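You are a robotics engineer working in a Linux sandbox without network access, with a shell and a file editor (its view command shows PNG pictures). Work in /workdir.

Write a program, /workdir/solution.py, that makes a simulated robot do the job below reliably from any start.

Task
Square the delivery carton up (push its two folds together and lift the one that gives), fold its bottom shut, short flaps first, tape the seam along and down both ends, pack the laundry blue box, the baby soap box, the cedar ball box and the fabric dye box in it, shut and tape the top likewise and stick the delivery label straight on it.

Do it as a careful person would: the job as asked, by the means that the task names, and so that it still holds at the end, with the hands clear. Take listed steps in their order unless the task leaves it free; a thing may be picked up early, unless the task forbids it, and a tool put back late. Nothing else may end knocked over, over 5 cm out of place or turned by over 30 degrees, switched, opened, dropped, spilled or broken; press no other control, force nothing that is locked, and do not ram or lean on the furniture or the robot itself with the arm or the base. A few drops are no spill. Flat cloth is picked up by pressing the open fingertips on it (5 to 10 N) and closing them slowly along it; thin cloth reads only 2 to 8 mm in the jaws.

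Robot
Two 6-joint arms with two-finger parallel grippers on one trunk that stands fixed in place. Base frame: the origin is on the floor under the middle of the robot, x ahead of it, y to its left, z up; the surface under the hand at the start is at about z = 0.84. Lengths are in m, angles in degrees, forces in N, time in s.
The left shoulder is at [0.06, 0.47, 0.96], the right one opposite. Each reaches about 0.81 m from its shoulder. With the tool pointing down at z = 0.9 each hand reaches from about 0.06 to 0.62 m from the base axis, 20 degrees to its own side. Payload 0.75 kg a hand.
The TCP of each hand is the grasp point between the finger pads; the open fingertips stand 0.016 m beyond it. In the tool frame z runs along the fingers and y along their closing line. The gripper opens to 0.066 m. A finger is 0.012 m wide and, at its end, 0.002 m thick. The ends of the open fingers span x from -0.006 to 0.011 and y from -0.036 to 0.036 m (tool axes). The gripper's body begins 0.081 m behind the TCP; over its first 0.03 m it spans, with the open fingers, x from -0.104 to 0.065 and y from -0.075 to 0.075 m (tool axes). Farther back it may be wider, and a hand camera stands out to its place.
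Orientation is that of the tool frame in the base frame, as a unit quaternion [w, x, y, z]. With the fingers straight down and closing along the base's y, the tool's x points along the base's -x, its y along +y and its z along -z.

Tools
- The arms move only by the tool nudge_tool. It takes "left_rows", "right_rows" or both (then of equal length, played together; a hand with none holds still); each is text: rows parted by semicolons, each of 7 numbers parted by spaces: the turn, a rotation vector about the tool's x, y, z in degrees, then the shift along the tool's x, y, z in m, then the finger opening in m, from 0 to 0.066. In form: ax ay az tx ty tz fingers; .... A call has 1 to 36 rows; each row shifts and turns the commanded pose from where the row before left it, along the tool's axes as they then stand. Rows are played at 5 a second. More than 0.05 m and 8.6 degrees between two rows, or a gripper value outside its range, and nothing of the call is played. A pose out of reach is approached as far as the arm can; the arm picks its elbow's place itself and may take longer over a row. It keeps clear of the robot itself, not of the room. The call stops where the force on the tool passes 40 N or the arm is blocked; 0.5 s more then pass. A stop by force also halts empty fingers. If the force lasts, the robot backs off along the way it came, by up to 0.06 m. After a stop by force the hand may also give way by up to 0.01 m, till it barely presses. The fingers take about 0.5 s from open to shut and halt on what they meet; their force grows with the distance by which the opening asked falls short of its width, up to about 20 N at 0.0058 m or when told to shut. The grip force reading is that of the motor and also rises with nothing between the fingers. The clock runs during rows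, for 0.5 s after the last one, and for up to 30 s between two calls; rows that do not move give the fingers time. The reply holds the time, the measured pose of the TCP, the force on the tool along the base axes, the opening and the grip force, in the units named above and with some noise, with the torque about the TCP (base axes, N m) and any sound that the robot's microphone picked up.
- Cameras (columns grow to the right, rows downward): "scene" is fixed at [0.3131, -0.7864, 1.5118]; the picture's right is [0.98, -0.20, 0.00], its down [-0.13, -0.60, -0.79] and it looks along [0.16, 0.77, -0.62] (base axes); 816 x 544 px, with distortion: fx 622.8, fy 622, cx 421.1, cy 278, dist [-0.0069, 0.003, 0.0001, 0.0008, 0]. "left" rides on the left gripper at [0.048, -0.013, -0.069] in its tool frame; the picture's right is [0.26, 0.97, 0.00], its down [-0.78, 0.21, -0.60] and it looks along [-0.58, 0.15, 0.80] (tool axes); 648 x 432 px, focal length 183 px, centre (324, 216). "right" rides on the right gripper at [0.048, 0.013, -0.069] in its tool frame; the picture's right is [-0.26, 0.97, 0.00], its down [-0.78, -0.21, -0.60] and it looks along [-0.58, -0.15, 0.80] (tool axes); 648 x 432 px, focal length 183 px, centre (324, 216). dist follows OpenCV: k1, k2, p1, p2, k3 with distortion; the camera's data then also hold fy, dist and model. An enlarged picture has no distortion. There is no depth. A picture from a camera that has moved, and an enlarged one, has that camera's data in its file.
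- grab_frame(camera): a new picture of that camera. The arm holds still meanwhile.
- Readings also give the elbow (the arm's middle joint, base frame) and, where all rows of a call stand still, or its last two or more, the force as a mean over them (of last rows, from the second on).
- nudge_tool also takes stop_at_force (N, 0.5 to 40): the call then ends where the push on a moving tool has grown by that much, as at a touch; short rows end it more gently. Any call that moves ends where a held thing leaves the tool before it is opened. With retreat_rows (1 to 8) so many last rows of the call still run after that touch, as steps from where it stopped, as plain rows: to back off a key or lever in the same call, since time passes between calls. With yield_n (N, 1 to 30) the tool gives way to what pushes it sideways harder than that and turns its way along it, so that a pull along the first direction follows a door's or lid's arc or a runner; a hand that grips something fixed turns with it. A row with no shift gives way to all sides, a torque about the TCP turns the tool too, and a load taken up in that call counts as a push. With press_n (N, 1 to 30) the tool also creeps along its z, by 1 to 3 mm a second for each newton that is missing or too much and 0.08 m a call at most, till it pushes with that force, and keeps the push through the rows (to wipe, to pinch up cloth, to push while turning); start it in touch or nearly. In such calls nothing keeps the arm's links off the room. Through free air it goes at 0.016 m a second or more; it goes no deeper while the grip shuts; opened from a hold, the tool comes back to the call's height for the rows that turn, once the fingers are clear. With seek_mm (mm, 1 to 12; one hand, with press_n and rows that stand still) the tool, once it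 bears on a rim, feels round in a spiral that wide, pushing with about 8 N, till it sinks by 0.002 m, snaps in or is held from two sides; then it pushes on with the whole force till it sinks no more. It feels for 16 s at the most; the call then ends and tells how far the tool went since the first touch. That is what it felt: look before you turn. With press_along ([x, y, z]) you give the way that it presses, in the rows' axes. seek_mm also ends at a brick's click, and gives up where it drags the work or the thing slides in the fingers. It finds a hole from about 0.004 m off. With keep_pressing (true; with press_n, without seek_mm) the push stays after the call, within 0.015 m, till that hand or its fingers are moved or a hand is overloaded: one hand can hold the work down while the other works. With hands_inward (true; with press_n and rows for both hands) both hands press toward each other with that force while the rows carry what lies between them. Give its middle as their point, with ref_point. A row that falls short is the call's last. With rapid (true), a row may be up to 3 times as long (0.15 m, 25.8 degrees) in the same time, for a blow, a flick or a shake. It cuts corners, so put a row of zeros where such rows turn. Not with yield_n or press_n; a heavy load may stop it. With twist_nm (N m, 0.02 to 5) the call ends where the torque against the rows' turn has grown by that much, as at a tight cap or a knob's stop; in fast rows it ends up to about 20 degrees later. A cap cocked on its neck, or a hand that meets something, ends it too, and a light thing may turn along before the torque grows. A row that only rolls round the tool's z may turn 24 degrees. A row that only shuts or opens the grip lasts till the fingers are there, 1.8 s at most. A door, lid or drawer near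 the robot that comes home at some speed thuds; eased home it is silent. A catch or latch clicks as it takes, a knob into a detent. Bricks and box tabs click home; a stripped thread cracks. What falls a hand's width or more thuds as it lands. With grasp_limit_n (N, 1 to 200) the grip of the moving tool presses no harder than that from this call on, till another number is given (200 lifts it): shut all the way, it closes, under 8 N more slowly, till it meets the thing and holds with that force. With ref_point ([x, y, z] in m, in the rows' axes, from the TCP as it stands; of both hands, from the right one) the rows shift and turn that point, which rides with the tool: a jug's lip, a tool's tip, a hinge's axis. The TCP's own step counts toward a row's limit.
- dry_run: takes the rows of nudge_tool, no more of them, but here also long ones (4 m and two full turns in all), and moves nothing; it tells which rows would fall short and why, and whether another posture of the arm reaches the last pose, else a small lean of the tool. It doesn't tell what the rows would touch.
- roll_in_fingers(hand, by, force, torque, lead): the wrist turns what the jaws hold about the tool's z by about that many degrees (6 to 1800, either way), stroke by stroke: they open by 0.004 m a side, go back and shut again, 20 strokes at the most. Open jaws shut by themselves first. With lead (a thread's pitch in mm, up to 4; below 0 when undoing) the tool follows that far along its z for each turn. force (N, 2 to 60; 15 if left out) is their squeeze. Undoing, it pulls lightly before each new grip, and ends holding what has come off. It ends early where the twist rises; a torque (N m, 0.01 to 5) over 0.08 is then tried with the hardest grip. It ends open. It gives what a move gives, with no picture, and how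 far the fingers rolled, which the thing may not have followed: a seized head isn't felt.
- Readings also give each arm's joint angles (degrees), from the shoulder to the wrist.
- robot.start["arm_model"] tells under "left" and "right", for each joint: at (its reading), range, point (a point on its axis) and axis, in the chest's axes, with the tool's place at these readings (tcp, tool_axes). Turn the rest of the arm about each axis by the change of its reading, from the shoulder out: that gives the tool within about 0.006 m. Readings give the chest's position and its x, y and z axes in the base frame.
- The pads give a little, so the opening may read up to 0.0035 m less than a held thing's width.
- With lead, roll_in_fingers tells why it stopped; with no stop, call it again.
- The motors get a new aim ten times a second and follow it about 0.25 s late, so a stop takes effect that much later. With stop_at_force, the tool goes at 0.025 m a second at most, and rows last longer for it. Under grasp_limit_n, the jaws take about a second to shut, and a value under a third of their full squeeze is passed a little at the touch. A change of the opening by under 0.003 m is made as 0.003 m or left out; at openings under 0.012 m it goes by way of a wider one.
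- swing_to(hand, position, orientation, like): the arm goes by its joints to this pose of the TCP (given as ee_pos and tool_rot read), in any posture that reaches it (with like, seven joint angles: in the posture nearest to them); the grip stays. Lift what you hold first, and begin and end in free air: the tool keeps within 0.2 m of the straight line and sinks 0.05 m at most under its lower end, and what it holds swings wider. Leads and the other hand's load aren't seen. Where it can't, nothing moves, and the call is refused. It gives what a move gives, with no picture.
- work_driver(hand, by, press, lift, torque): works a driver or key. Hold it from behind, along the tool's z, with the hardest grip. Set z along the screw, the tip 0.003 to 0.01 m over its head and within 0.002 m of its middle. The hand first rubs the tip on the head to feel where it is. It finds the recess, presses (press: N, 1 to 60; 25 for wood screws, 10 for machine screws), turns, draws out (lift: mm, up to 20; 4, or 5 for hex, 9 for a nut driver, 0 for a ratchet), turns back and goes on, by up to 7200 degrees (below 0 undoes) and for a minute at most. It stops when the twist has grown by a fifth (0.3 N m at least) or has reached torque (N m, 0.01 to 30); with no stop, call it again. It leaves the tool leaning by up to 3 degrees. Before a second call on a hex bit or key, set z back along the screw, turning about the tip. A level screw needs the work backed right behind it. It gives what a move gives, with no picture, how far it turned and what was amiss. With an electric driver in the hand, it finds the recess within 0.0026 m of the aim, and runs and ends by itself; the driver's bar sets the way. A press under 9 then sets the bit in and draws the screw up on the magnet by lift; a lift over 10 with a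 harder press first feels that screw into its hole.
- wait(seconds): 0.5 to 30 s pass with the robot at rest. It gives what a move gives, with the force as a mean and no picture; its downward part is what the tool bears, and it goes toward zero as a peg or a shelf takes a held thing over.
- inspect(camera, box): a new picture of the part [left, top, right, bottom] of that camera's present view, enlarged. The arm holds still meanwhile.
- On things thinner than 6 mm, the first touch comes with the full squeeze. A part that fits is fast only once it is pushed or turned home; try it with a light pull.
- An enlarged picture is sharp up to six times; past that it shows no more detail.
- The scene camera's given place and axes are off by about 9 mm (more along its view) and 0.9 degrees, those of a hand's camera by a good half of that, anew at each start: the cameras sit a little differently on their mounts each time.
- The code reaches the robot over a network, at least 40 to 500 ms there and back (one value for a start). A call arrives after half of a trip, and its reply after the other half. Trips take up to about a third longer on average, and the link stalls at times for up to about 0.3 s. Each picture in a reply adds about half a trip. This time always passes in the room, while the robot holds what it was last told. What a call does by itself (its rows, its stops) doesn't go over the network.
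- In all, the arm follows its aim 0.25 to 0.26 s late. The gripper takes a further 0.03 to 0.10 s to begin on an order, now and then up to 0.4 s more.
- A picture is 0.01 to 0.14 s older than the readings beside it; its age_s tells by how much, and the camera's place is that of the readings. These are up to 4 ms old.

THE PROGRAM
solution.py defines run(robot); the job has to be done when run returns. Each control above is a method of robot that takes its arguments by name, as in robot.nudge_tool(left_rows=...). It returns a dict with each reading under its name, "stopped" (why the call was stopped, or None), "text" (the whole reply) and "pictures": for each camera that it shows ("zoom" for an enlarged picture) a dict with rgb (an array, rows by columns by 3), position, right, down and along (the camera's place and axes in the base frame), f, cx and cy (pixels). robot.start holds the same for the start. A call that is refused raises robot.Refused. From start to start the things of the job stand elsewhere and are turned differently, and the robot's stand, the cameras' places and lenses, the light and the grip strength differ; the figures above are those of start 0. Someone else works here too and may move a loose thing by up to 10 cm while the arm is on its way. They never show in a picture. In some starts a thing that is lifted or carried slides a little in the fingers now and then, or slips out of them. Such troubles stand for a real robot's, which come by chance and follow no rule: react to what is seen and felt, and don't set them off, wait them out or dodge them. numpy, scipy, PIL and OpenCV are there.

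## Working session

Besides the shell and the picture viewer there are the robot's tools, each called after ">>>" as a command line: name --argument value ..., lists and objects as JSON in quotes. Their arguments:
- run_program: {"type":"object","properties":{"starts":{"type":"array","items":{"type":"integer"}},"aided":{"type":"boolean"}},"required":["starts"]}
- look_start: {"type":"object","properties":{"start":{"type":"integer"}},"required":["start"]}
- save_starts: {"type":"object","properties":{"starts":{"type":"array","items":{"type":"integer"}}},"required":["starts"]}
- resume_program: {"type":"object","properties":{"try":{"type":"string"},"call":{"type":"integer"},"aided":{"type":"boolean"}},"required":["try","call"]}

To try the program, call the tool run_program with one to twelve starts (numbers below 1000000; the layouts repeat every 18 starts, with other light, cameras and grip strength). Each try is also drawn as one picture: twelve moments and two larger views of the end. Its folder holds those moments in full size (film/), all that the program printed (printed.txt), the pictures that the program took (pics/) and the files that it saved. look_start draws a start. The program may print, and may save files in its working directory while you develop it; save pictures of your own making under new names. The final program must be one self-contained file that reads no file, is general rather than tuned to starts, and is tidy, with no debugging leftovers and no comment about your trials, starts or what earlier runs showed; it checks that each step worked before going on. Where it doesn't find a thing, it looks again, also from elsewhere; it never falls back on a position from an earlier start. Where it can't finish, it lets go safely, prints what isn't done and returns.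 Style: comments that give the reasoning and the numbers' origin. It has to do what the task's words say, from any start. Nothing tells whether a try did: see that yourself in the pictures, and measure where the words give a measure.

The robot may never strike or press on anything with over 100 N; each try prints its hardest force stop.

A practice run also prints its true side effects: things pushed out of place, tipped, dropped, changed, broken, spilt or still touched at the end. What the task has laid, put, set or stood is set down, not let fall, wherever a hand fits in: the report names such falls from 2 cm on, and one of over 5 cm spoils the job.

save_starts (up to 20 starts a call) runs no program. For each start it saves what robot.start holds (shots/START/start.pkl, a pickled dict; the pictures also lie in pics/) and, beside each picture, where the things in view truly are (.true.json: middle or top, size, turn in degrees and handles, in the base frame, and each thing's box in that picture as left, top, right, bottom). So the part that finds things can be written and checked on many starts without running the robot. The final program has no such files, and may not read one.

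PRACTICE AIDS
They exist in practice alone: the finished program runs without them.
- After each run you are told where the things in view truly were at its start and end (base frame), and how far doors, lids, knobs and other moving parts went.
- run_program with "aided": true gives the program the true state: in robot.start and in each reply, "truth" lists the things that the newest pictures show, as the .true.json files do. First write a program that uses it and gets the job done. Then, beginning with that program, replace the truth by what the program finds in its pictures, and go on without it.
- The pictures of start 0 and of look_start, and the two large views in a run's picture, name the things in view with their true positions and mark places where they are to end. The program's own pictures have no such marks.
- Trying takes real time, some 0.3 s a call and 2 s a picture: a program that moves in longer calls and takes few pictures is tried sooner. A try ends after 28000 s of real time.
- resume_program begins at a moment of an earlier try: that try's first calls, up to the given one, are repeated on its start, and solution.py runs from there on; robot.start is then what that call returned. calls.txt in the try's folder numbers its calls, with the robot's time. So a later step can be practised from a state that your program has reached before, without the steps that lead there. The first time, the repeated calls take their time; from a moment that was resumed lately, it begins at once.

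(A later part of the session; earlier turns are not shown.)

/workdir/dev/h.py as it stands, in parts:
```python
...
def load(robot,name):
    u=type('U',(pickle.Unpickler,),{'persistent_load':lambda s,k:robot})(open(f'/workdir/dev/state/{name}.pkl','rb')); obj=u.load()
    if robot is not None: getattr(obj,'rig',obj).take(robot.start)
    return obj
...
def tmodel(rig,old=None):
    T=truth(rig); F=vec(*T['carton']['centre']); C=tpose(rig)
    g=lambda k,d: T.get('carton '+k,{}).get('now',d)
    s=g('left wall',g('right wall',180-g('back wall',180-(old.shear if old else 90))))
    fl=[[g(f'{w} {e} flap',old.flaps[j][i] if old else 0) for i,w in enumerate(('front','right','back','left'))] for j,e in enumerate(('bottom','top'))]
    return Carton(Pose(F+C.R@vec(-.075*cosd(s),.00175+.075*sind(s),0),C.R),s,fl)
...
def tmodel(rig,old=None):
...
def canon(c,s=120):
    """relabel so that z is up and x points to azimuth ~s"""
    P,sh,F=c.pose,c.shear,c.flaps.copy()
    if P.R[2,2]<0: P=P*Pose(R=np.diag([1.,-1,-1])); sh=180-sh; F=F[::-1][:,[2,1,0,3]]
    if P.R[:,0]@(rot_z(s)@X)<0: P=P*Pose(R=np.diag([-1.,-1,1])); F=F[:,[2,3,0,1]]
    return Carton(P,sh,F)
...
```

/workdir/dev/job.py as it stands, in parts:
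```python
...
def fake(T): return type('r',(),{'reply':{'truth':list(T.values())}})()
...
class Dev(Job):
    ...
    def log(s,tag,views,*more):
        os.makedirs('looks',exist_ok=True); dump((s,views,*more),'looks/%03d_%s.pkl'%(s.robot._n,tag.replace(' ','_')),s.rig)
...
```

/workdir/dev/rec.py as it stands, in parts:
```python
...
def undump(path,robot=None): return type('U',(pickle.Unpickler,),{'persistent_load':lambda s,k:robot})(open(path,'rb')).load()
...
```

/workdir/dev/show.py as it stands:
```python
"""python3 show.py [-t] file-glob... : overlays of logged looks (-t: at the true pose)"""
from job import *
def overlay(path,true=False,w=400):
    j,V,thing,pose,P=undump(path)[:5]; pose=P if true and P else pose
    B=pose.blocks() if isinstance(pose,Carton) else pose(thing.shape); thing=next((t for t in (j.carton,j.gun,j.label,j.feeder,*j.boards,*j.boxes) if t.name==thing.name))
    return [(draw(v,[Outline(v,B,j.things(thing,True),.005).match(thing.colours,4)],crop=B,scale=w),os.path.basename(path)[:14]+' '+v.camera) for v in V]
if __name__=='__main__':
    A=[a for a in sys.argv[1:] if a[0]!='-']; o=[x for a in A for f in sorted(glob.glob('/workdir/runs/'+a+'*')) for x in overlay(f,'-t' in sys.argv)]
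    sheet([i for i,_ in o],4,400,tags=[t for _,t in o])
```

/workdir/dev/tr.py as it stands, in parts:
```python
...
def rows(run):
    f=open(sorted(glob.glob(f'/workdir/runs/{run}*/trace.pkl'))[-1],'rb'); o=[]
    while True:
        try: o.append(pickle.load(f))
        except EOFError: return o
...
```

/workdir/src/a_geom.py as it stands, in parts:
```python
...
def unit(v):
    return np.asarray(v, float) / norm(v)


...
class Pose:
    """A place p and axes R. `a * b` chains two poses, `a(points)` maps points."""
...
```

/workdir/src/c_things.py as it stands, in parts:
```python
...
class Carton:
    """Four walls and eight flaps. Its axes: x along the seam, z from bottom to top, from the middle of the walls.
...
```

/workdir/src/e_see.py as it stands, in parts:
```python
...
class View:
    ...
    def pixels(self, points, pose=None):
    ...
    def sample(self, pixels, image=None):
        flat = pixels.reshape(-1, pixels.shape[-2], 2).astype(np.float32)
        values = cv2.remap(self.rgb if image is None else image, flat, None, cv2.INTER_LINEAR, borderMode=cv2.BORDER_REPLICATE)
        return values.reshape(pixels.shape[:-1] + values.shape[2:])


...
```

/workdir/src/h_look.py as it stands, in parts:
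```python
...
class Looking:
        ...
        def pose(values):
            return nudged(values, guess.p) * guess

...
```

View /tmp/m.png

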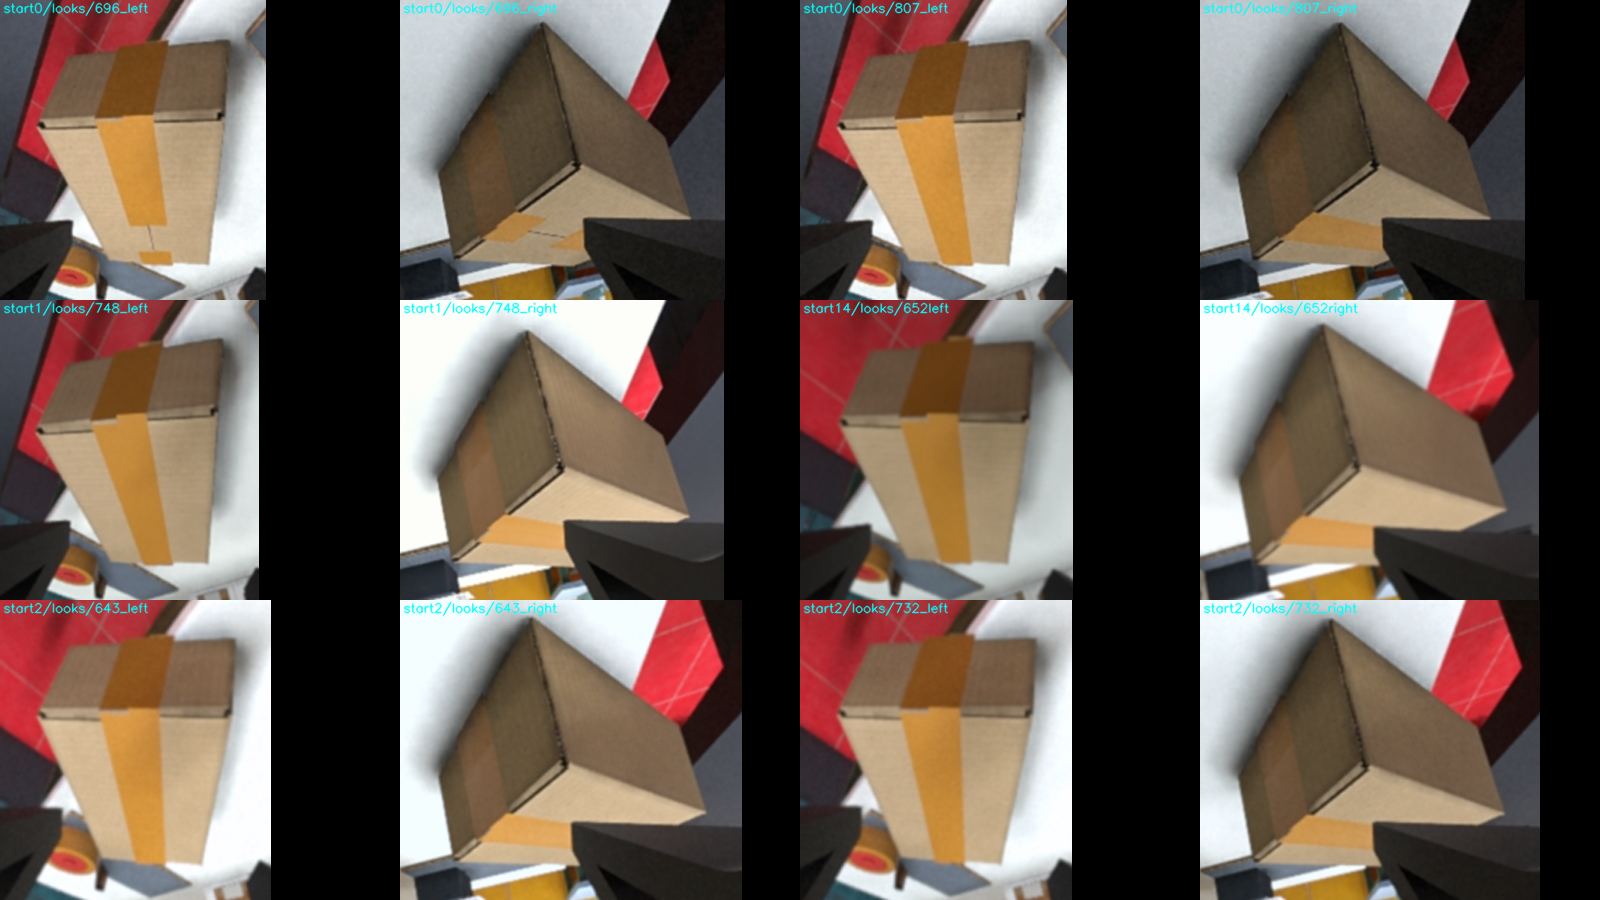

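```bash
cd /workdir; sed -i "s#f=open(sorted(glob.glob(f'/workdir/runs/{run}\*/trace.pkl'))\[-1\],'rb')#f=open(sorted(glob.glob(f'/workdir/runs/{run}*/trace.pkl'),key=len)[0],'rb')#" dev/tr.py; cat > /tmp/t.py <<'E'
import sys; sys.path.insert(0,'/workdir/dev')
from job import *
for f in sorted(glob.glob('/workdir/runs/1[01][09]*/looks/*_tape.pkl')):
    j,V,c=undump(f)[:3]; o=[]
    for v in (V[-1],V[2]):
        if unit(v.pose.p-c.pose((-END,0,LID)))@-c.pose.R[:,0]<.15: continue
        P=c.pose([[(-END,y,LID-d) for y in (-.012,-.006,0,.006,.012,-.044,-.038,.038,.044)] for d in np.arange(.01,.05,.004)])
        t=np.log(v.sample(v.pixels(P))+4); d=t[:,:5].mean(1)-t[:,5:].mean(1)
        o+=[v.camera,np.round(np.exp(t[:,5:].mean((0,1)))).astype(int),np.round(d.mean(0)*100).astype(int)]
    print(f[14:35],*o)
E
python3 /tmp/t.py | sed 's/  */ /g'; python3 dev/tr.py 110_start1 584 603 | cut -d'|' -f1,3 | sed 's/dC.*sh//'; python3 dev/tr.py 110_start0 620 640 | cut -d'|' -f1,3| sed 's/dC.*sh//'
```

```text
109_start17/looks/271 right [79 69 50] [ 14 -2 -26]
109_start17/looks/646 right [89 76 54] [14 2 -6]
109_start2/looks/311_ right [75 65 46] [17 4 -6] scene [70 59 43] [47 52 70]
109_start4/looks/303_ right [83 71 52] [ 16 2 -11]
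109_start5/looks/270_ right [73 62 45] [ 18 3 -12]
109_start5/looks/620_ right [105 89 64] [15 5 2]
110_start0/looks/302_ right [57 48 34] [ 16 1 -14] scene [59 50 36] [26 21 28]
110_start0/looks/696_ right [86 73 54] [16 5 1] scene [75 64 47] [24 20 27]
110_start0/looks/807_ right [80 68 50] [15 4 0] scene [75 65 47] [24 19 28]
110_start1/looks/272_ right [86 73 53] [ 15 1 -14] scene [75 64 48] [41 42 54]
110_start1/looks/748_ right [115 97 71] [15 6 4] scene [89 76 57] [38 33 37]
110_start14/looks/278 right [96 83 61] [ 16 1 -13] scene [72 62 45] [22 15 19]
110_start14/looks/652 right [105 89 65] [17 8 8] scene [89 75 54] [25 20 30]
110_start2/looks/269_ right [74 63 45] [16 3 -9] scene [73 62 45] [43 47 66]
110_start2/looks/643_ right [104 88 63] [18 10 12]
110_start2/looks/732_ right [94 79 57] [17 9 11]
110_start3/looks/271_ right [56 49 35] [ 16 2 -10]
110_start3/looks/628_ right [86 73 53] [16 7 5]
110_start4/looks/322_ right [85 73 53] [15 2 -8]
110_start4/looks/676_ right [104 89 65] [19 11 13]
110_start4/looks/742_ right [103 88 64] [18 10 12]
110_start4/looks/837_ right [101 86 62] [18 10 12]
584 88 90 90 90 90 | ro -127 21 -35 ax -4 -3 defl -15 -3 -8
585 88 90 90 90 90 | ro -128 24 -43 ax -4 -3 defl -14 -2 -8
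586 88 90 90 90 90 | ro -128 27 -28 ax -5 -3 defl -14 -1 -13
587 88 90 90 90 90 | ro -129 26 -27 ax -5 -3 defl -14 0 -14
588 88 90 90 90 90 | ro -128 26 -7 ax -5 -2 defl -14 -1 -16
589 87 90 90 90 90 | ro -137 28 1 ax -8 1 defl -3 0 -6
590 87 90 90 90 90 | ro -135 27 2 ax -7 1 defl -3 0 -6
591 87 90 90 90 90 | ro -135 27 2 ax -7 1 defl -3 0 -6
592 87 90 90 90 90 | ro -103 23 17 ax 1 7 defl 6 1 -7
593 87 90 90 90 90 | ro -103 24 17 ax 1 7 defl 5 1 -6
594 87 90 90 90 90 | ro -108 23 20 ax 1 6 defl 4 2 -6
595 87 90 90 90 90 | ro -99 22 14 ax 2 6 defl -1 -1 2
596 87 90 90 90 90 | ro -101 22 13 ax 2 6 defl -3 -4 6
597 87 90 90 90 90 | ro -72 29 14 ax 1 6 defl -5 -1 6
598 87 90 90 90 90 | ro -32 28 13 ax -1 5 defl -3 0 5
599 87 53 90 90 90 | ro -32 27 13 ax -1 4 defl 1 0 6
600 87 54 90 90 90 | ro -33 27 13 ax -1 5 defl 1 0 6
601 87 54 90 90 90 | ro -33 27 13 ax -1 5 defl 1 0 6
602 88 54 90 90 90 | ro -33 27 13 ax -1 5 defl 1 0 6
603 88 54 90 90 90 | ro 16 24 13 ax -4 5 defl -4 -2 6
620 89 90 90 90 90 | ro -133 6 -1 ax -5 -2 defl 0 1 -7
621 89 90 90 90 90 | ro -134 6 -1 ax -5 -2 defl 0 1 -7
622 89 90 90 90 90 | ro -135 8 -2 ax -5 -2 defl 0 1 -7
623 89 90 90 90 90 | ro -109 5 16 ax -1 4 defl 3 0 -7
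624 89 90 90 90 90 | ro -110 8 17 ax 0 4 defl 4 0 -7
625 89 90 90 90 90 | ro -110 5 21 ax -1 4 defl 4 0 -8
626 89 90 90 90 90 | ro -102 5 14 ax 1 3 defl 3 -1 -1
627 89 90 90 90 90 | ro -106 4 14 ax 1 3 defl 1 -4 5 rip
628 89 90 90 90 90 | ro -79 10 13 ax 0 2 defl -3 -1 5 rip
629 89 90 90 90 90 | ro -37 7 12 ax 0 0 defl -1 -1 6
630 89 90 90 90 90 | ro -35 7 13 ax -1 0 defl 2 -1 6
631 89 90 90 90 90 | ro -33 9 13 ax 0 1 defl 3 -1 6
632 89 90 90 90 90 | ro -33 9 13 ax 0 1 defl 3 -1 6
633 89 90 90 90 90 | ro -33 9 13 ax 0 1 defl 3 -1 6
634 89 90 90 90 90 | ro 11 6 13 ax -5 1 defl -5 -3 6 snap, rip
635 89 90 90 90 90 | ro 57 4 14 ax -5 1 defl -7 -3 7 rip, rip
636 89 90 90 90 90 | ro 103 4 13 ax -5 1 defl -7 -4 9 rip
637 89 90 90 90 90 | ro 103 4 13 ax -5 1 defl -7 -4 9
638 89 90 90 90 90 | ro 103 4 13 ax -5 1 defl -7 -4 9
639 89 90 90 90 90 | ro 119 8 18 ax -3 5 defl 4 1 -7
640 89 90 90 90 90 | ro 129 8 13 ax -1 5 defl 3 2 -10
```

```bash
cd /workdir; python3 dev/show.py 110_start1/looks/562* 110_start0/looks/598*  110_start3/looks/55*held* 110_start1/looks/574*held*; grep -h "gun held" runs/110*/log.txt | awk '{$2="";$3="";$4="";$6="";print}' | sed 's/  */ /g' | paste - - | cut -c1-170
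```

```text
[197] 0.59 err [-2 -1 -2] piv 0.2 true 0.8 [-71 17 -53]	[206] 0.51 err [-7 -2 -8] piv 0.7 true 2.0 [-69 21 -50]
[260] 0.53 err [-3 4 5] piv -4.3 true -6.1 [-71 14 -63]	[274] 0.52 err [-4 1 6] piv -3.3 true -5.6 [-70 17 -63]
[598] 0.71 err [-3 -1 15] piv 2.1 true 0.0 [-66 17 -54]	[610] 0.47 err [-6 -4 -5] piv 0.5 true 2.3 [-65 20 -49]
[658] 0.71 err [-7 3 4] piv -5.9 true -5.2 [-64 16 -60]	[671] 0.65 err [-4 3 5] piv -6.9 true -5.0 [-63 16 -60]
[713] 0.59 err [-2 -2 1] piv -0.2 true -0.4 [-71 17 -55]	[725] 0.56 err [-4 -4 -11] piv -0.6 true 1.8 [-70 21 -51]
[771] 0.51 err [-5 6 1] piv -3.7 true -5.8 [-69 16 -62]	[785] 0.49 err [-4 7 -1] piv -6.3 true -5.6 [-69 16 -62]
[193] 0.63 err [-1 -2 0] piv -0.2 true 0.2 [-72 17 -54]	[202] 0.45 err [-3 -5 -5] piv -0.5 true 0.1 [-70 19 -52]
[245] 0.63 err [-2 0 1] piv -0.0 true -0.1 [-70 17 -54]	[562] 0.73 err [-2 1 17] piv 2.3 true 0.4 [-71 17 -54]
[574] 0.40 err [-1 -5 -1] piv 0.0 true 0.3 [-69 19 -52]	[627] 0.49 err [-5 5 -1] piv -8.0 true -2.2 [-69 16 -56]
[671] 0.69 err [-1 -1 -2] piv -0.4 true 0.6 [-72 17 -53]	[683] 0.52 err [-1 -5 -11] piv 0.2 true 1.9 [-71 19 -49]
[723] 0.77 err [-2 1 -4] piv -1.1 true 0.1 [-75 18 -54]	[192] 0.52 err [-3 -2 0] piv -0.8 true 0.2 [-71 17 -53]
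[206] 0.39 err [-7 -3 -6] piv -1.5 true 0.1 [-70 18 -52]	[250] 0.62 err [-1 -1 -2] piv -1.0 true -0.1 [-71 16 -51]
[571] 0.57 err [-3 -3 -1] piv -1.1 true 0.1 [-72 17 -54]	[587] 0.35 err [-5 -3 -5] piv -2.0 true -0.2 [-71 18 -53]
[628] 0.64 err [-2 -2 -3] piv -4.5 true -1.3 [-72 17 -54]	[188] 0.69 err [-1 -3 1] piv 0.0 true 0.1 [-71 17 -54]
[203] 0.46 err [-2 -4 -4] piv -0.8 true -0.4 [-69 19 -53]	[243] 0.80 err [-2 0 -1] piv -1.6 true -0.9 [-69 17 -54]
[554] 0.71 err [0 -2 0] piv -1.0 true -0.7 [-64 17 -55]	[568] 0.51 err [-4 -9 -5] piv -1.8 true -1.2 [-63 20 -55]
[616] 0.74 err [-1 -2 4] piv -1.6 true -2.3 [-63 16 -55]	[656] 0.75 err [-1 -2 0] piv -0.4 true 0.0 [-69 17 -54]
[669] 0.60 err [-2 -6 -6] piv -0.9 true 0.2 [-67 20 -53]	[706] 0.67 err [-1 -3 2] piv -0.9 true -1.5 [-67 17 -54]
[193] 0.63 err [-3 -3 -3] piv -0.8 true -0.5 [-68 19 -53]	[203] 0.45 err [2 -1 -3] piv -0.1 true -0.5 [-69 17 -52]
[246] 0.71 err [-4 5 -5] piv -1.4 true -1.0 [-67 13 -54]	[553] 0.66 err [-2 -2 -3] piv -0.7 true -0.5 [-67 18 -54]
[565] 0.43 err [0 0 -5] piv -0.9 true -0.3 [-67 16 -52]	[607] 0.67 err [0 1 -7] piv -1.6 true -0.7 [-66 15 -54]
[238] 0.59 err [-3 -1 -2] piv -0.7 true 0.0 [-71 16 -54]	[251] 0.60 err [-5 -3 -5] piv -0.4 true 0.6 [-70 18 -53]
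[296] 0.54 err [-3 0 0] piv -0.1 true -0.1 [-71 17 -54]	[625] 0.70 err [-3 2 0] piv -0.3 true 0.0 [-72 16 -54]
[641] 0.48 err [-3 0 -6] piv -0.6 true 0.8 [-71 17 -53]	[658] 0.87 err [-3 1 -9] piv -2.3 true -0.6 [-71 17 -54]
[691] 0.68 err [-3 0 -1] piv -0.6 true -0.0 [-72 16 -54]	[704] 0.54 err [-4 0 -8] piv -1.3 true 0.6 [-71 17 -53]
[725] 0.61 err [-3 0 -2] piv 0.1 true 0.5 [-73 17 -53]	[759] 0.63 err [-2 0 -3] piv -0.8 true 0.0 [-71 16 -54]
[771] 0.60 err [-4 0 -2] piv -0.5 true 0.1 [-70 17 -54]	[813] 0.56 err [-3 1 -2] piv -2.1 true -1.3 [-71 17 -56]
```

View /tmp/m.png

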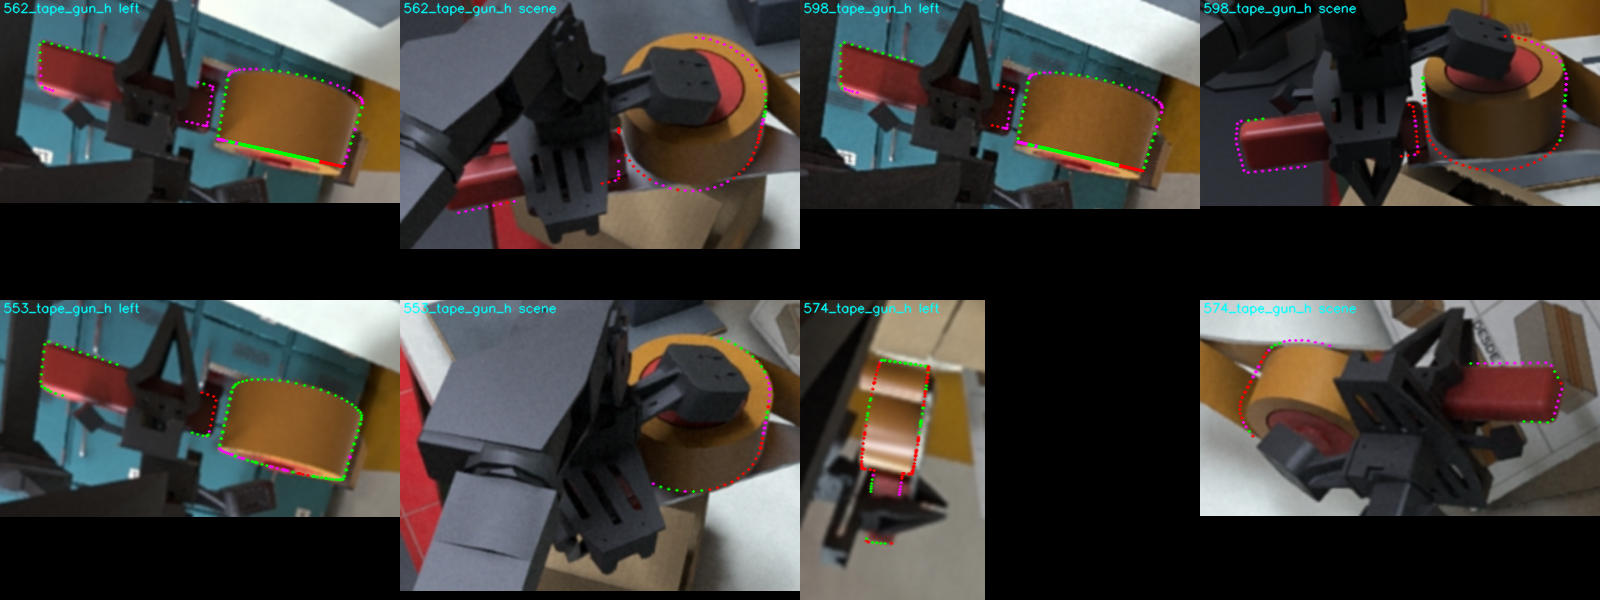

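```bash
cd /workdir; cat > dev/lid.py <<'E'
"""python3 dev/lid.py RUNGLOB: per strip, roller x,y / deflection / rips on lid and walls"""
from tr import *
for d in sorted(glob.glob(f'/workdir/runs/{sys.argv[1]}*')):
    old=None; o=[]; last=None
    f=open(d+'/trace.pkl','rb'); rs=[]
    while True:
        try: rs.append(pickle.load(f))
        except EOFError: break
    for r in rs:
        if not r['carton']: continue
        B=Carton(Pose(*r['carton'][:2]),*r['carton'][2:]); g=r['truth'].get('red tape gun')
        if not(r['gun'] and g):
            if o: print(d[14:],' '.join(o)); o=[]
            continue
        t=old=tmodel(fake(r['truth']),old) or old; t=canon(t,B.seam); Ti=t.pose.inv(); R=Pose(*r['arms'][1][:2])
        P=R.inv(); c=P(g['centre']); u=unit(c-P(g['handles'][0])-.0165*Y); w=unit(np.cross(u,Y)); G=R*Pose(c,np.column_stack([u,np.cross(w,u),w]))
        I=Pose(*r['gun']); goal=Pose(*r['arms'][1][2:4]); ro=(Ti(G(ROLLER))-LID*Z)*1000; df=Ti.R@((R*I)(ROLLER)-(goal*I)(ROLLER))*1000
        h=' '.join(r['heard']); n=len(re.findall(r'\brip\b',h)); key=tuple(ro.round()//3)
        on='lid' if abs(ro[0])<116 and ro[2]<15.5 else 'wall' if abs(ro[0])<130 and ro[2]<0 else None
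        if on and (key!=last or n) and (on==sys.argv[2]): o.append('%d/%d:%d%s%s'%(ro[0 if on=='lid' else 2],ro[1],df[2 if on=='lid' else 0],'r'*n,'S'*('snap' in h)))
        last=key
E
python3 dev/lid.py 110_ lid | cut -c1-200
```

```text
110_start0 -114/-10:-4 -98/-5:0r -67/-3:0 -29/-3:1r -30/-6:1 7/-11:10r 62/-9:9rr 96/-11:9r
110_start0 -102/4:-1 -106/4:5r -78/9:4r -37/7:5 -34/7:6 -33/9:6 10/6:5rS 56/3:7rr 102/3:8r
110_start0 -108/-4:-7 -107/-3:-7 -96/-6:0 -104/-8:4r -79/-3:5r -35/-6:5r -34/-7:6 -32/-5:6 10/-6:6r 58/-1:7rr 100/-4:8r 99/-3:8
110_start1 -107/0:-5 -89/5:-5r -96/2:2r -68/3:2 -25/4:3r -23/2:3 13/-3:9r 60/0:9rr 96/-4:8r 95/-3:8 95/-3:8
110_start1 -99/21:1 -100/21:5 -71/29:5 -32/27:5 15/23:5 63/25:7
110_start1 -109/1:-3 -109/-1:7r -105/1:8 -72/1:6r -35/1:6r -29/1:6 9/2:6r 58/0:7rr 100/0:8r 114/1:-6
110_start14 -109/0:-7 -100/-1:0r -108/0:5 -74/1:6r -34/1:6r -31/0:6 11/-3:6r 58/-3:7rr 97/-4:8r
110_start14 -106/5:-8 -105/6:-7 -101/2:1r -106/2:5 -74/7:6r -38/5:6r -34/7:6 11/0:6r 59/0:7rr 101/5:8r
110_start2 -107/0:1r -75/1:6r -36/0:6r -33/0:6 -34/0:6 -33/0:6 14/0:7r 59/1:7rr 101/0:9r
110_start2 -110/4:0 -110/5:5r -81/10:6r -42/7:6r -40/9:7 8/1:6r 54/4:6rr 95/3:8r
110_start2 -106/6:-7 -102/4:1r -106/2:6 -73/5:6r -34/5:5r -32/7:5 -32/4:5 -34/6:6 11/2:6r 60/2:7rr 99/2:8r
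110_start3 -110/-2:1 -102/-1:-5 -97/-2:3r -100/-1:6 -67/-1:5r -30/0:4r -31/-2:4 -32/-4:4 17/-1:5rr 65/1:7r 107/-1:9r 106/0:9
110_start3 -107/-1:-6 -108/1:-6 -102/0:3r -103/0:6 -74/0:6r -35/2:5r -30/3:6 -31/2:6 -31/2:6 11/-2:5r 57/0:7rr 101/0:8r
110_start4 -107/-2:-6 -108/0:-6 -94/4:-4r -99/2:4 -67/4:7r -29/1:7r -24/2:7 -23/2:7 -24/0:7 17/-3:8rr 56/-8:8r 95/-13:6r 94/-14:6
110_start4 -103/5:-6 -103/0:5r -102/1:7 -71/5:6r -31/3:5r -29/5:5 -29/6:5 18/0:6r 58/1:7rr 101/2:9r
```

```bash
cd /workdir; wc -l src/*.py; cat src/q_label.py
```

```text
   176 src/a_geom.py
   351 src/b_arm.py
   116 src/c_things.py
    77 src/d_ways.py
   209 src/e_see.py
    87 src/f_calibrate.py
   278 src/h_look.py
   105 src/l_square.py
   147 src/m_close.py
   300 src/n_tape.py
    81 src/o_turn.py
   196 src/p_pack.py
    75 src/q_label.py
   147 src/z_job.py
  2345 total
from p_pack import *
# ---------------------------------------------------------------- the label

PINCH = 0.012  # how far onto the label the fingertips go


class Labelling:
    def put_label(self):
        if not len(self.held['left']):
            self.take_label()
        self.stick_label()

    def is_labelled(self):
        if self.label.pose or len(self.held['left']):
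            return False
        views = self.shots('left', 'right', 'scene')
        if not self.search(self.label, views, self.carton.pose * Pose((0, 0.036, LID + 0.001)), 0.03, range(-20, 21, 5), 0.5):
            raise Trouble('the label does not show on the carton')
        skew = wrap(heading(self.label.pose.R[:, 0]) - self.carton.seam, 180)
        print('label skew', skew)
        if abs(skew) > 8:
            raise Trouble(f'the label sticks {abs(skew):.0f} degrees askew')
        return True

    def take_label(self):
        """Pinch the end that stands out over the feeder. The hand dips so that its rail clears the board."""
        self.see(self.label, self.left)
        rig, left, label = self.rig, self.left, self.label.pose
        at = tip(label((PINCH - LABEL[0] / 2, 0, 0)), label.R @ aim(0, 18, 90))
        self.travel(left, at + label.R @ vec(-0.035, 0, 0.012), 0.022, like=vec(-50, 30, 100, -75, -54, 136))
        rig.move({left: at + label.R @ vec(-0.022, 0, 0)})
        rig.settle(left)
        rig.move({left: [at, 0.0]}, speed=0.04, hold=2)
        rig.move({left: [at + label.R @ vec(*step) for step in ((-0.01, 0, 0.02), (-0.07, 0, 0.06), (-0.13, 0, 0.1))]},
                 speed=0.05)
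        view, place = self.shot('scene'), label([(x, y, 0) for x in (-0.02, 0, 0.02, 0.04) for y in (-0.03, 0, 0.03)])
        if likeness(view.sample(view.pixels(place)), ['white'])[view.sees(place)].sum() > 6:
            raise Trouble('the label has stayed on its feeder')
        self.label.pose = None
        self.held['left'] = aim(0, 18, 90).T @ vec(0.085, 0, -0.05) + vec((-0.04, 0, TIP), (0.04, 0, TIP))

    def stick_label(self):
        """The label goes lengthwise on the near long flap, as the instruction sheet shows it.

        Its free end hangs 50 mm down, 85 mm ahead of the fingers. That end is set down first and the hand sinks
        backward. The right fingers keep it in place while the left ones slide off the glue, and press it down all
        over; wiping would drag the carton along."""
        carton, rig, left, right = self.carton, self.rig, self.left, self.right
        y = 0.036

        def holding(x, height):
            return tip(carton.pose((x, y, LID + height)), aim(carton.seam - 180, 22, 90))

        def dab(x, height, force=0):
            return right.pressing(tip(carton.pose((x, y, LID + 0.003 + height)), aim(carton.seam, 55)), -force * Z)

        def press(*places):
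            rig.move({right: [pose for x in places for pose in (dab(x, 0.012), dab(x, 0, 7), dab(x, 0, 7), dab(x, 0.012))]},
                     speed=0.04)

        self.travel(left, holding(0.028, 0.085))
        rig.move({left: holding(0.028, 0.062)})
        rig.settle(left)
        rig.move({left: [holding(0.028, 0.048), holding(0.038, 0.028), holding(0.043, 0.011)]}, speed=0.03)
        self.travel(right, dab(-0.047, 0.04), 0.054)
        rig.settle(right)
        press(-0.047, -0.028, -0.009)
        rig.move({right: dab(-0.009, 0, 6)}, speed=0.04)
        rig.move({left: [0.008, holding(0.07, 0.011), holding(0.13, 0.04)]}, speed=0.03)
        self.held['left'] = ()
        rig.move({right: dab(-0.009, 0.012)}, speed=0.04)
        press(0.009, 0.028, 0.047)
        rig.move({right: 0.016})
        press(0.047, 0.028, 0.009, -0.009, -0.028, -0.047)
        rig.move({right: dab(-0.047, 0.06)})
```

```bash
cd /workdir; cat src/b_arm.py
```

```text
from a_geom import *
# ---------------------------------------------------------------- the arms

# Link lengths and joint ranges as robot.start["arm_model"] gives them, taken back to all joints at zero.
UPPER_ARM, FOREARM, HAND = vec(0.0595, 0, 0.3), 0.3, 0.2
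JOINT_LOW, JOINT_HIGH = vec(-175, -104, 2, -175, -105, -175), vec(175, 70, 178, 175, 126, 175)
LINKS = ((rot_z, 2, 0 * X), (rot_y, 1, 0 * X), (rot_y, 1, UPPER_ARM), (rot_z, 2, 0.2 * Z), (rot_y, 1, 0.1 * Z),
         (rot_z, 2, 0.07 * Z))
# Mass (kg) and its centre for the links after the waist: typical for an arm of this build.
MASSES = ((1, 0.80, vec(0.02, 0, 0.227)), (2, 0.39, 0.105 * Z), (3, 0.27, 0.05 * Z), (4, 0.13, 0.047 * Z),
          (5, 0.60, vec(-0.015, 0, 0.045)))
# A joint rests off its command by SAG per N m of weight, and trails it by STICK plus DRAG per N m
# (degrees, fitted to the readings against the commands).
SAG = vec(0.31, 0.22, 0.12, 0.55, 0.25, 0.3)
STICK = vec(0.16, 0.50, 0.35, 0.22, 0.26, 0.19)
DRAG = vec(0, 0.10, 0.04, 0, 0, 0)
OPEN = 0.066
TIP = 0.016  # the fingertips stand this far beyond the TCP
# Beyond this distance from shoulder to wrist, the joints' friction alone reads as 40 N and stops the arm.
REACH = 0.555
# A finger, measured in pictures. Per row: the tool's z, half its width, and where its inner and its outer face are.
FINGER = np.array([(TIP, 0.006, 0, 0.002), (0.006, 0.009, 0.001, 0.007), (-0.006, 0.013, 0.002, 0.012),
                   (-0.02, 0.017, 0.004, 0.018), (-0.035, 0.021, 0.005, 0.024), (-0.05, 0.027, 0.007, 0.027),
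                   (-0.07, 0.021, 0.007, 0.027)])


def tip(point, R):
    """The tool's pose that puts the fingertips at a point."""
    return Pose(point - R[:, 2] * TIP, R)


def finger_points(opening, steps=1):
    """Points on both fingers, in tool axes."""
    rings = np.array([[(0.002 + sx * wide, sy * (opening / 2 + y), z) for y in (inner, outer) for sx in (-1, 0, 1)
                       for sy in (-1, 1)] for z, wide, inner, outer in FINGER])
    return np.concatenate([np.linspace(a, b, steps + 1)[1:] for a, b in zip(rings, rings[1:])] + [rings[:1]]).reshape(-1, 3)


# The finger rail, the motor, the camera block on its bracket, and the wrist (tool axes, measured in pictures).
HAND_BLOCKS = np.array([span((-0.025, 0.027), (-0.075, 0.075), (-0.097, -0.072)),
                        span((-0.038, 0.015), (-0.035, 0.035), (-0.13, -0.08)),
                        span((-0.07, -0.035), (-0.02, 0.02), (-0.132, -0.108)),
                        span((-0.107, -0.064), (-0.023, 0.023), (-0.135, -0.09)),
                        span((-0.025, 0.025), (-0.03, 0.03), (-0.2, -0.13))])


def edge_points(blocks, step=0.018):
    points = []
    for B in blocks:
        for a, b in EDGES:
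            points += list(np.linspace(B[a], B[b], 2 + int(norm(B[a] - B[b]) / step)))
    return np.unique(np.round(points, 5), axis=0)


def rod(a, b, width):
    along = unit(b - a)
    return block((a + b) / 2, (width, width, norm(b - a)), axes(along, X if abs(along[0]) < 0.9 else Y))


class Arm:
    """One arm. Poses and joint angles here are true ones; `error` is what the motors' readings lack."""

    def __init__(self, name):
        self.name = name
        self.side = 1 if name == 'left' else -1
        self.shoulder = vec(0.06, 0.47 * self.side, 0.96)
        self.signs = vec(-self.side, 1, 1, -self.side, 1, -self.side)  # the left arm's roll joints count backward
        self.error = np.zeros(6)
        self.base = self.drawn = Pose(self.shoulder)  # where the arm truly stands, and where its controller has it
        self.mount = np.zeros(6)  # the hand camera's shift (mm) and turn (degrees) on its mount
        stalk = span((0.025, 0.064), (-0.013 * self.side - 0.012, -0.013 * self.side + 0.012), (-0.088, -0.064))
        self.blocks = np.concatenate([HAND_BLOCKS, [stalk]])
        self.body = edge_points(self.blocks)
        self.load = None  # (mass, centre in tool axes, opening when it was gripped) of what is carried
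        self.grip = OPEN
        self.trail = np.zeros(6)  # per joint, from -1 to 1: the way it last moved
        self.trim = np.zeros(6)  # what the model of sag and friction lacks at the present place
        self.read = self.q = self.pose = self.force = self.opening = self.goal = self.q_goal = self.sent = None

    def has_lost_load(self):
        return bool(self.load) and self.opening < self.load[2] / 2

    def frames(self, q, base=None):
        """Each joint's point, the axes after it and its own axis; and the tool's pose."""
        p, R, joints = (base or self.base).p, (base or self.base).R, []
        for angle, (rot, axis, offset) in zip(q, LINKS):
            p = p + R @ offset
            R = R @ rot(angle)
            joints.append((p, R, R[:, axis]))
        return joints, Pose(p + R[:, 2] * (HAND - 0.07), R)

    def forward(self, q, base=None):
        return self.frames(q, base)[1]

    def stretch(self, pose):
        """Distance from shoulder to wrist; the arm is straight at 0.606 m."""
        return norm(pose.p - pose.R[:, 2] * HAND - self.shoulder)

    def postures(self, pose, margin=0.0):
        """The joint angles that give this pose, elbow up: none, one or two."""
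        pose = self.base.inv() * pose
        w = pose.p - pose.R[:, 2] * HAND
        upper = norm(UPPER_ARM)
        c = (w @ w - upper ** 2 - FOREARM ** 2) / (2 * upper * FOREARM)
        if abs(c) > 1:
            return []
        bend, crank = math.acos(c), math.atan2(UPPER_ARM[0], UPPER_ARM[2])
        lean = math.atan2(math.hypot(w[0], w[1]), w[2]) - math.atan2(FOREARM * math.sin(bend), upper + FOREARM * c)
        arm = np.degrees([math.atan2(w[1], w[0]), lean - crank, bend + crank])
        M = (rot_z(arm[0]) @ rot_y(arm[1] + arm[2])).T @ pose.R
        found = [np.r_[arm, np.degrees([math.atan2(s * M[1, 2], s * M[0, 2]),
                                        math.atan2(s * math.hypot(M[0, 2], M[1, 2]), M[2, 2]),
                                        math.atan2(s * M[2, 1], -s * M[2, 0])])] for s in (1, -1)]
        return [q for q in found if (q - self.error > JOINT_LOW + margin).all()
                and (q - self.error < JOINT_HIGH - margin).all()]

    def posture(self, pose, like):
        return min(self.postures(pose, 1.0), key=lambda q: np.abs(q - like).sum(), default=None)

    def courses(self, poses, margin=4.0):
        """The ways to go through all these poses without a jump of the joints: each a list of postures."""
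        found = []
        for q in self.postures(poses[0], margin):
            way = [q]
            for pose in poses[1:]:
                way += [q for q in self.postures(pose, margin) if np.abs(q - way[-1]).max() < 45][:1]
            if len(way) == len(poses):
                found.append(way)
        return found

    def with_roll(self, pose, q):
        """The posture near q that keeps q's forearm roll, has the fingertips where `pose` has them, and its axes
        as nearly as that allows."""
        def miss(change):
            at = self.forward(q + np.insert(change, 3, 0))
            return np.r_[(at.ahead(TIP).p - pose.ahead(TIP).p) * 3000, turn_of(at.R @ pose.R.T)]

        return q + np.insert(least_squares(miss, np.zeros(5)).x, 3, 0)

    def weight(self, q):
        """The torque of gravity about each joint."""
        joints, tool = self.frames(q)
        masses = [(link, mass, joints[link][0] + joints[link][1] @ centre) for link, mass, centre in MASSES]
        if self.load:
            masses.append((5, self.load[0], tool(self.load[1])))
        return vec(*[sum(9.81 * mass * (axis[1] * (at[0] - p[0]) - axis[0] * (at[1] - p[1]))
                         for link, mass, at in masses if link >= j) for j, (p, _, axis) in enumerate(joints)])

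    def command(self, q):
        """The pose to command so that the arm truly comes to q, against its sag and friction."""
        torque = self.weight(q)
        lead = self.trail * (STICK + DRAG * np.abs(torque)) - SAG * torque + self.trim
        return self.forward(q - self.error + lead, self.drawn)

    def pressing(self, pose, force):
        """The pose to aim for so that the fingertips, kept at `pose` by what they touch, push with `force`."""
        q = self.posture(pose, self.q_goal)
        if q is None:
            return pose
        at = pose.ahead(TIP).p
        return self.forward(q + SAG * vec(*[axis @ np.cross(at - p, force) for p, _, axis in self.frames(q)[0]]))

    def points(self, pose, opening=None, fingers=True):
        tips = finger_points(self.grip if opening is None else opening)
        return pose(np.concatenate([self.body, tips]) if fingers else self.body)

    def limbs(self, q):
        """Upper arm, forearm and wrist housing as blocks."""
        joints = self.frames(q)[0]
        elbow, wrist, R = joints[2][0], joints[4][0], joints[3][1]
        return np.array([rod(self.shoulder, elbow, 0.07), rod(elbow, wrist, 0.055),
                         block(wrist + R @ vec(0, 0, -0.015), (0.075, 0.085, 0.09), R)])

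    def solid(self, q, opening=None):
        """The whole arm as blocks."""
        half = (self.grip if opening is None else opening) / 2
        fingers = [span((0.002 - wide, 0.002 + wide), sorted((s * (half + inner), s * (half + outer))), z)
                   for s in (-1, 1) for wide, inner, outer, z in ((0.011, 0, 0.009, (0, TIP)),
                                                                  (0.019, 0.002, 0.02, (-0.028, 0)),
                                                                  (0.027, 0.004, 0.027, (-0.072, -0.028)))]
        return np.concatenate([self.limbs(q), self.forward(q)(np.concatenate([self.blocks, fingers]))])


class Rig:
    """Both arms, driven in true poses."""

    def __init__(self, robot):
        self.robot = robot
        self.left, self.right = self.arms = Arm('left'), Arm('right')
        self.reply = None
        self.rips = 0  # how often the tape has been heard coming off its roll
        self.mount = np.zeros(6)  # the scene camera's shift (mm) and turn (degrees)
        self.tints = dict.fromkeys(('scene', 'left', 'right'), (1, 1, 1))
        self.take(robot.start)
        for arm in self.arms:
            arm.grip = arm.opening
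            self.adopt(arm)

    def take(self, reply):
        self.reply = reply
        for arm in self.arms:
            if arm.name + '_ee_pos' in reply:
                angles = reply[arm.name + '_joint angles']
                arm.read = vec(*angles[:2], *angles[3:]) * arm.signs
                arm.told = Pose(reply[arm.name + '_ee_pos'], from_quat(reply[arm.name + '_tool_rot']))
                arm.force = vec(*reply.get(arm.name + '_mean force', reply[arm.name + '_contact_force']))
                arm.opening = reply[arm.name + '_opening']
            arm.q = arm.read + arm.error
            arm.pose = arm.forward(arm.q) + (arm.told.p - arm.forward(arm.read, arm.drawn).p)
        return reply

    def adopt(self, arm):
        """After a stop the command is not known; it is taken to be the one that holds the arm where it is."""
        arm.trail, arm.trim = np.zeros(6), np.zeros(6)
        arm.goal, arm.q_goal, arm.sent = arm.pose, arm.q, arm.command(arm.q)

    def swing(self, arm, q):
        """Go straight by the joints to a posture, through free air."""
        trail, arm.trail, arm.trim = arm.trail, np.clip((q - arm.q) / 2, -1, 1), np.zeros(6)
        sent, angles = arm.command(q), [float(a) for a in (q - arm.error) * arm.signs]
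        try:
            reply = self.take(self.robot.swing_to(hand=arm.name, position=[float(c) for c in sent.p],
                                                  orientation=to_quat(sent.R), like=angles[:2] + [0.0] + angles[2:]))
        except self.robot.Refused as refusal:
            # It refuses wide arcs, and ways close by the other arm. Rows cannot pass the straight wrist.
            print('refused', arm.name, arm.q_goal.round(), q.round(), refusal)
            arm.trail, far = trail, np.abs(q - arm.q_goal).max()
            if far < 60 and q[4] * arm.q_goal[4] > 0:
                return self.follow({arm: np.linspace(arm.q_goal, q, 2 + int(far / 5))[1:]})
            if far < 25:
                raise Stopped(f'the {arm.name} arm cannot swing: {refusal}')
            between = max((arm.q_goal + (q - arm.q_goal) * share for share in (0.4, 0.6)), key=lambda at: abs(at[4]))
            self.swing(arm, between)
            return self.swing(arm, q)
        arm.goal, arm.q_goal, arm.sent = arm.forward(q), q, sent
        short = reply['stopped'] or norm(arm.pose.p - arm.goal.p) > 0.03
        if short:
            self.adopt(arm)
        self.check_loads()
        if short:
            raise Stopped(f'the {arm.name} arm was stopped on its way: {reply["stopped"]}')

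    def check_loads(self):
        for arm in self.arms:
            if arm.has_lost_load():
                raise Lost(f'what the {arm.name} hand held has slipped out')

    def rows(self, arm, pose, grip):
        """The rows of nudge_tool that take an arm on to a true pose, or to a posture."""
        q, pose = (arm.posture(pose, arm.q_goal), pose) if isinstance(pose, Pose) else (pose, arm.forward(pose))
        if q is None or (np.abs(q - arm.q_goal).max() > 60 and abs(q[4]) > 22):
            raise Trouble(f'the {arm.name} hand cannot reach {pose.p.round(3)}')
        step = q - arm.q_goal
        if abs(step[3]) > 20:  # with the wrist nearly straight, the forearm has to roll far; it does so in stages
            first = self.rows(arm, arm.with_roll(pose, arm.q_goal + step * 18 / abs(step[3])), grip)
            return first + self.rows(arm, pose, grip)
        arm.trail = np.clip(arm.trail + step / 0.12, -1, 1)
        arm.trim = arm.trim * math.exp(-np.abs(step).max() / 25)
        sent = arm.command(q)
        local = arm.sent.inv() * sent
        arm.goal, arm.q_goal, arm.sent, arm.grip = pose, q, sent, grip
        spin = turn_of(local.R)
        parts = math.ceil(max(norm(local.p) / 0.048, norm(spin) / 8.3, 1e-6))
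        return ['%.4f %.4f %.4f %.6f %.6f %.6f %.4f' % (*spin / parts, *turn(-spin * k / parts) @ local.p / parts, grip)
                for k in range(parts)]

    def move(self, ways, speed=0.12, spin=30.0, hold=0, **options):
        """Move each arm through its list of poses, the arms' legs in step. A number in a list sets the jaws."""
        ways = {arm: way if isinstance(way, list) else [way] for arm, way in ways.items()}
        state = {arm: (arm.goal, arm.grip) for arm in ways}
        paths = {arm: [] for arm in ways}
        for leg in range(max(map(len, ways.values()))):
            ends, count = {}, 1
            for arm, way in ways.items():
                item = way[min(leg, len(way) - 1)]
                pose, grip = state[arm]
                ends[arm] = (item if isinstance(item, tuple) else (item, grip) if isinstance(item, Pose)
                             else (pose, item))
                step = pose.inv() * ends[arm][0]
                count = max(count, math.ceil(5 * max(norm(step.p) / speed, norm(turn_of(step.R)) / spin) - 1e-6),
                            3 if ends[arm][1] != grip else 1)
            for arm in ways:
                paths[arm] += [(state[arm][0].toward(ends[arm][0], k / count), ends[arm][1])
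                               for k in range(1, count + 1)]
            state = ends
        steps = [{arm: paths[arm][k] for arm in ways} for k in range(len(paths[next(iter(ways))]))]
        steps += steps[-1:] * hold
        for _ in range(4):
            done, stop = self.play(steps, options)
            if not stop:
                return
            # A flap that slides off a finger is also told as a held thing leaving; that is no reason to end.
            if 'left the tool' not in stop:
                break
            steps = steps[done:]
        raise Stopped(f'a move was stopped: {stop}')

    def follow(self, ways, **options):
        """Play postures, one a row: for ways on which a wrist goes straight, where poses would be ambiguous."""
        stop = self.play([{arm: (q, arm.grip) for arm, q in zip(ways, postures)} for postures in zip(*ways.values())],
                         options)[1]
        if stop:
            raise Stopped(f'a move was stopped: {stop}')

    def play(self, steps, options):
        """Send the steps, 36 rows a call. Returns how many were done, and why the rest was not."""
        arms = list(steps[0])
        saved = [dict(vars(arm)) for arm in arms]
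        rows, owner = {arm: [] for arm in arms}, []
        try:
            for index, step in enumerate(steps):
                some = {arm: self.rows(arm, *step[arm]) for arm in arms}
                count = max(map(len, some.values()))
                owner += [index] * count
                for arm in arms:
                    rows[arm] += some[arm] + ['0 0 0 0 0 0 %.4f' % arm.grip] * (count - len(some[arm]))
        except Trouble:
            for arm, state in zip(arms, saved):
                vars(arm).update(state)
            raise
        for first in range(0, len(owner), 36):
            text = {arm.name + '_rows': '; '.join(rows[arm][first:first + 36]) for arm in arms}
            reply = self.take(self.robot.nudge_tool(**text, **options))
            self.rips += len(re.findall(r'\brip\b', reply['text']))
            short = re.search(r'hand out of reach.*', reply['text'])
            stop = reply['stopped'] or short and short[0]
            if stop:
                row = re.search(r'row (\d+)', stop)
                done = owner[min(first + (int(row[1]) - 1 if row else 0), len(owner) - 1)]
                for arm in arms:
                    self.adopt(arm)
                    arm.grip = steps[done][arm][1]
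                break
        else:
            done, stop = len(steps), None
        self.check_loads()
        return done, stop

    def settle(self, *arms, within=0.0012, tries=3):
        """In free air: take out what the readings still lack of the goal."""
        for _ in range(tries):
            off = [arm for arm in arms if norm(arm.goal.p - arm.pose.p) > within]
            if not off:
                return
            for arm in off:
                lack = arm.q_goal - arm.q
                lack = np.where(np.abs(lack) > 0.07, np.clip(lack, -2, 2), 0)
                onward = lack * arm.trail > 0.5 * np.abs(lack)
                arm.trim = arm.trim + np.where(onward, lack, 0)
                arm.trail = np.where(lack != 0, np.sign(lack), arm.trail)
            self.move({arm: arm.goal for arm in off})
```

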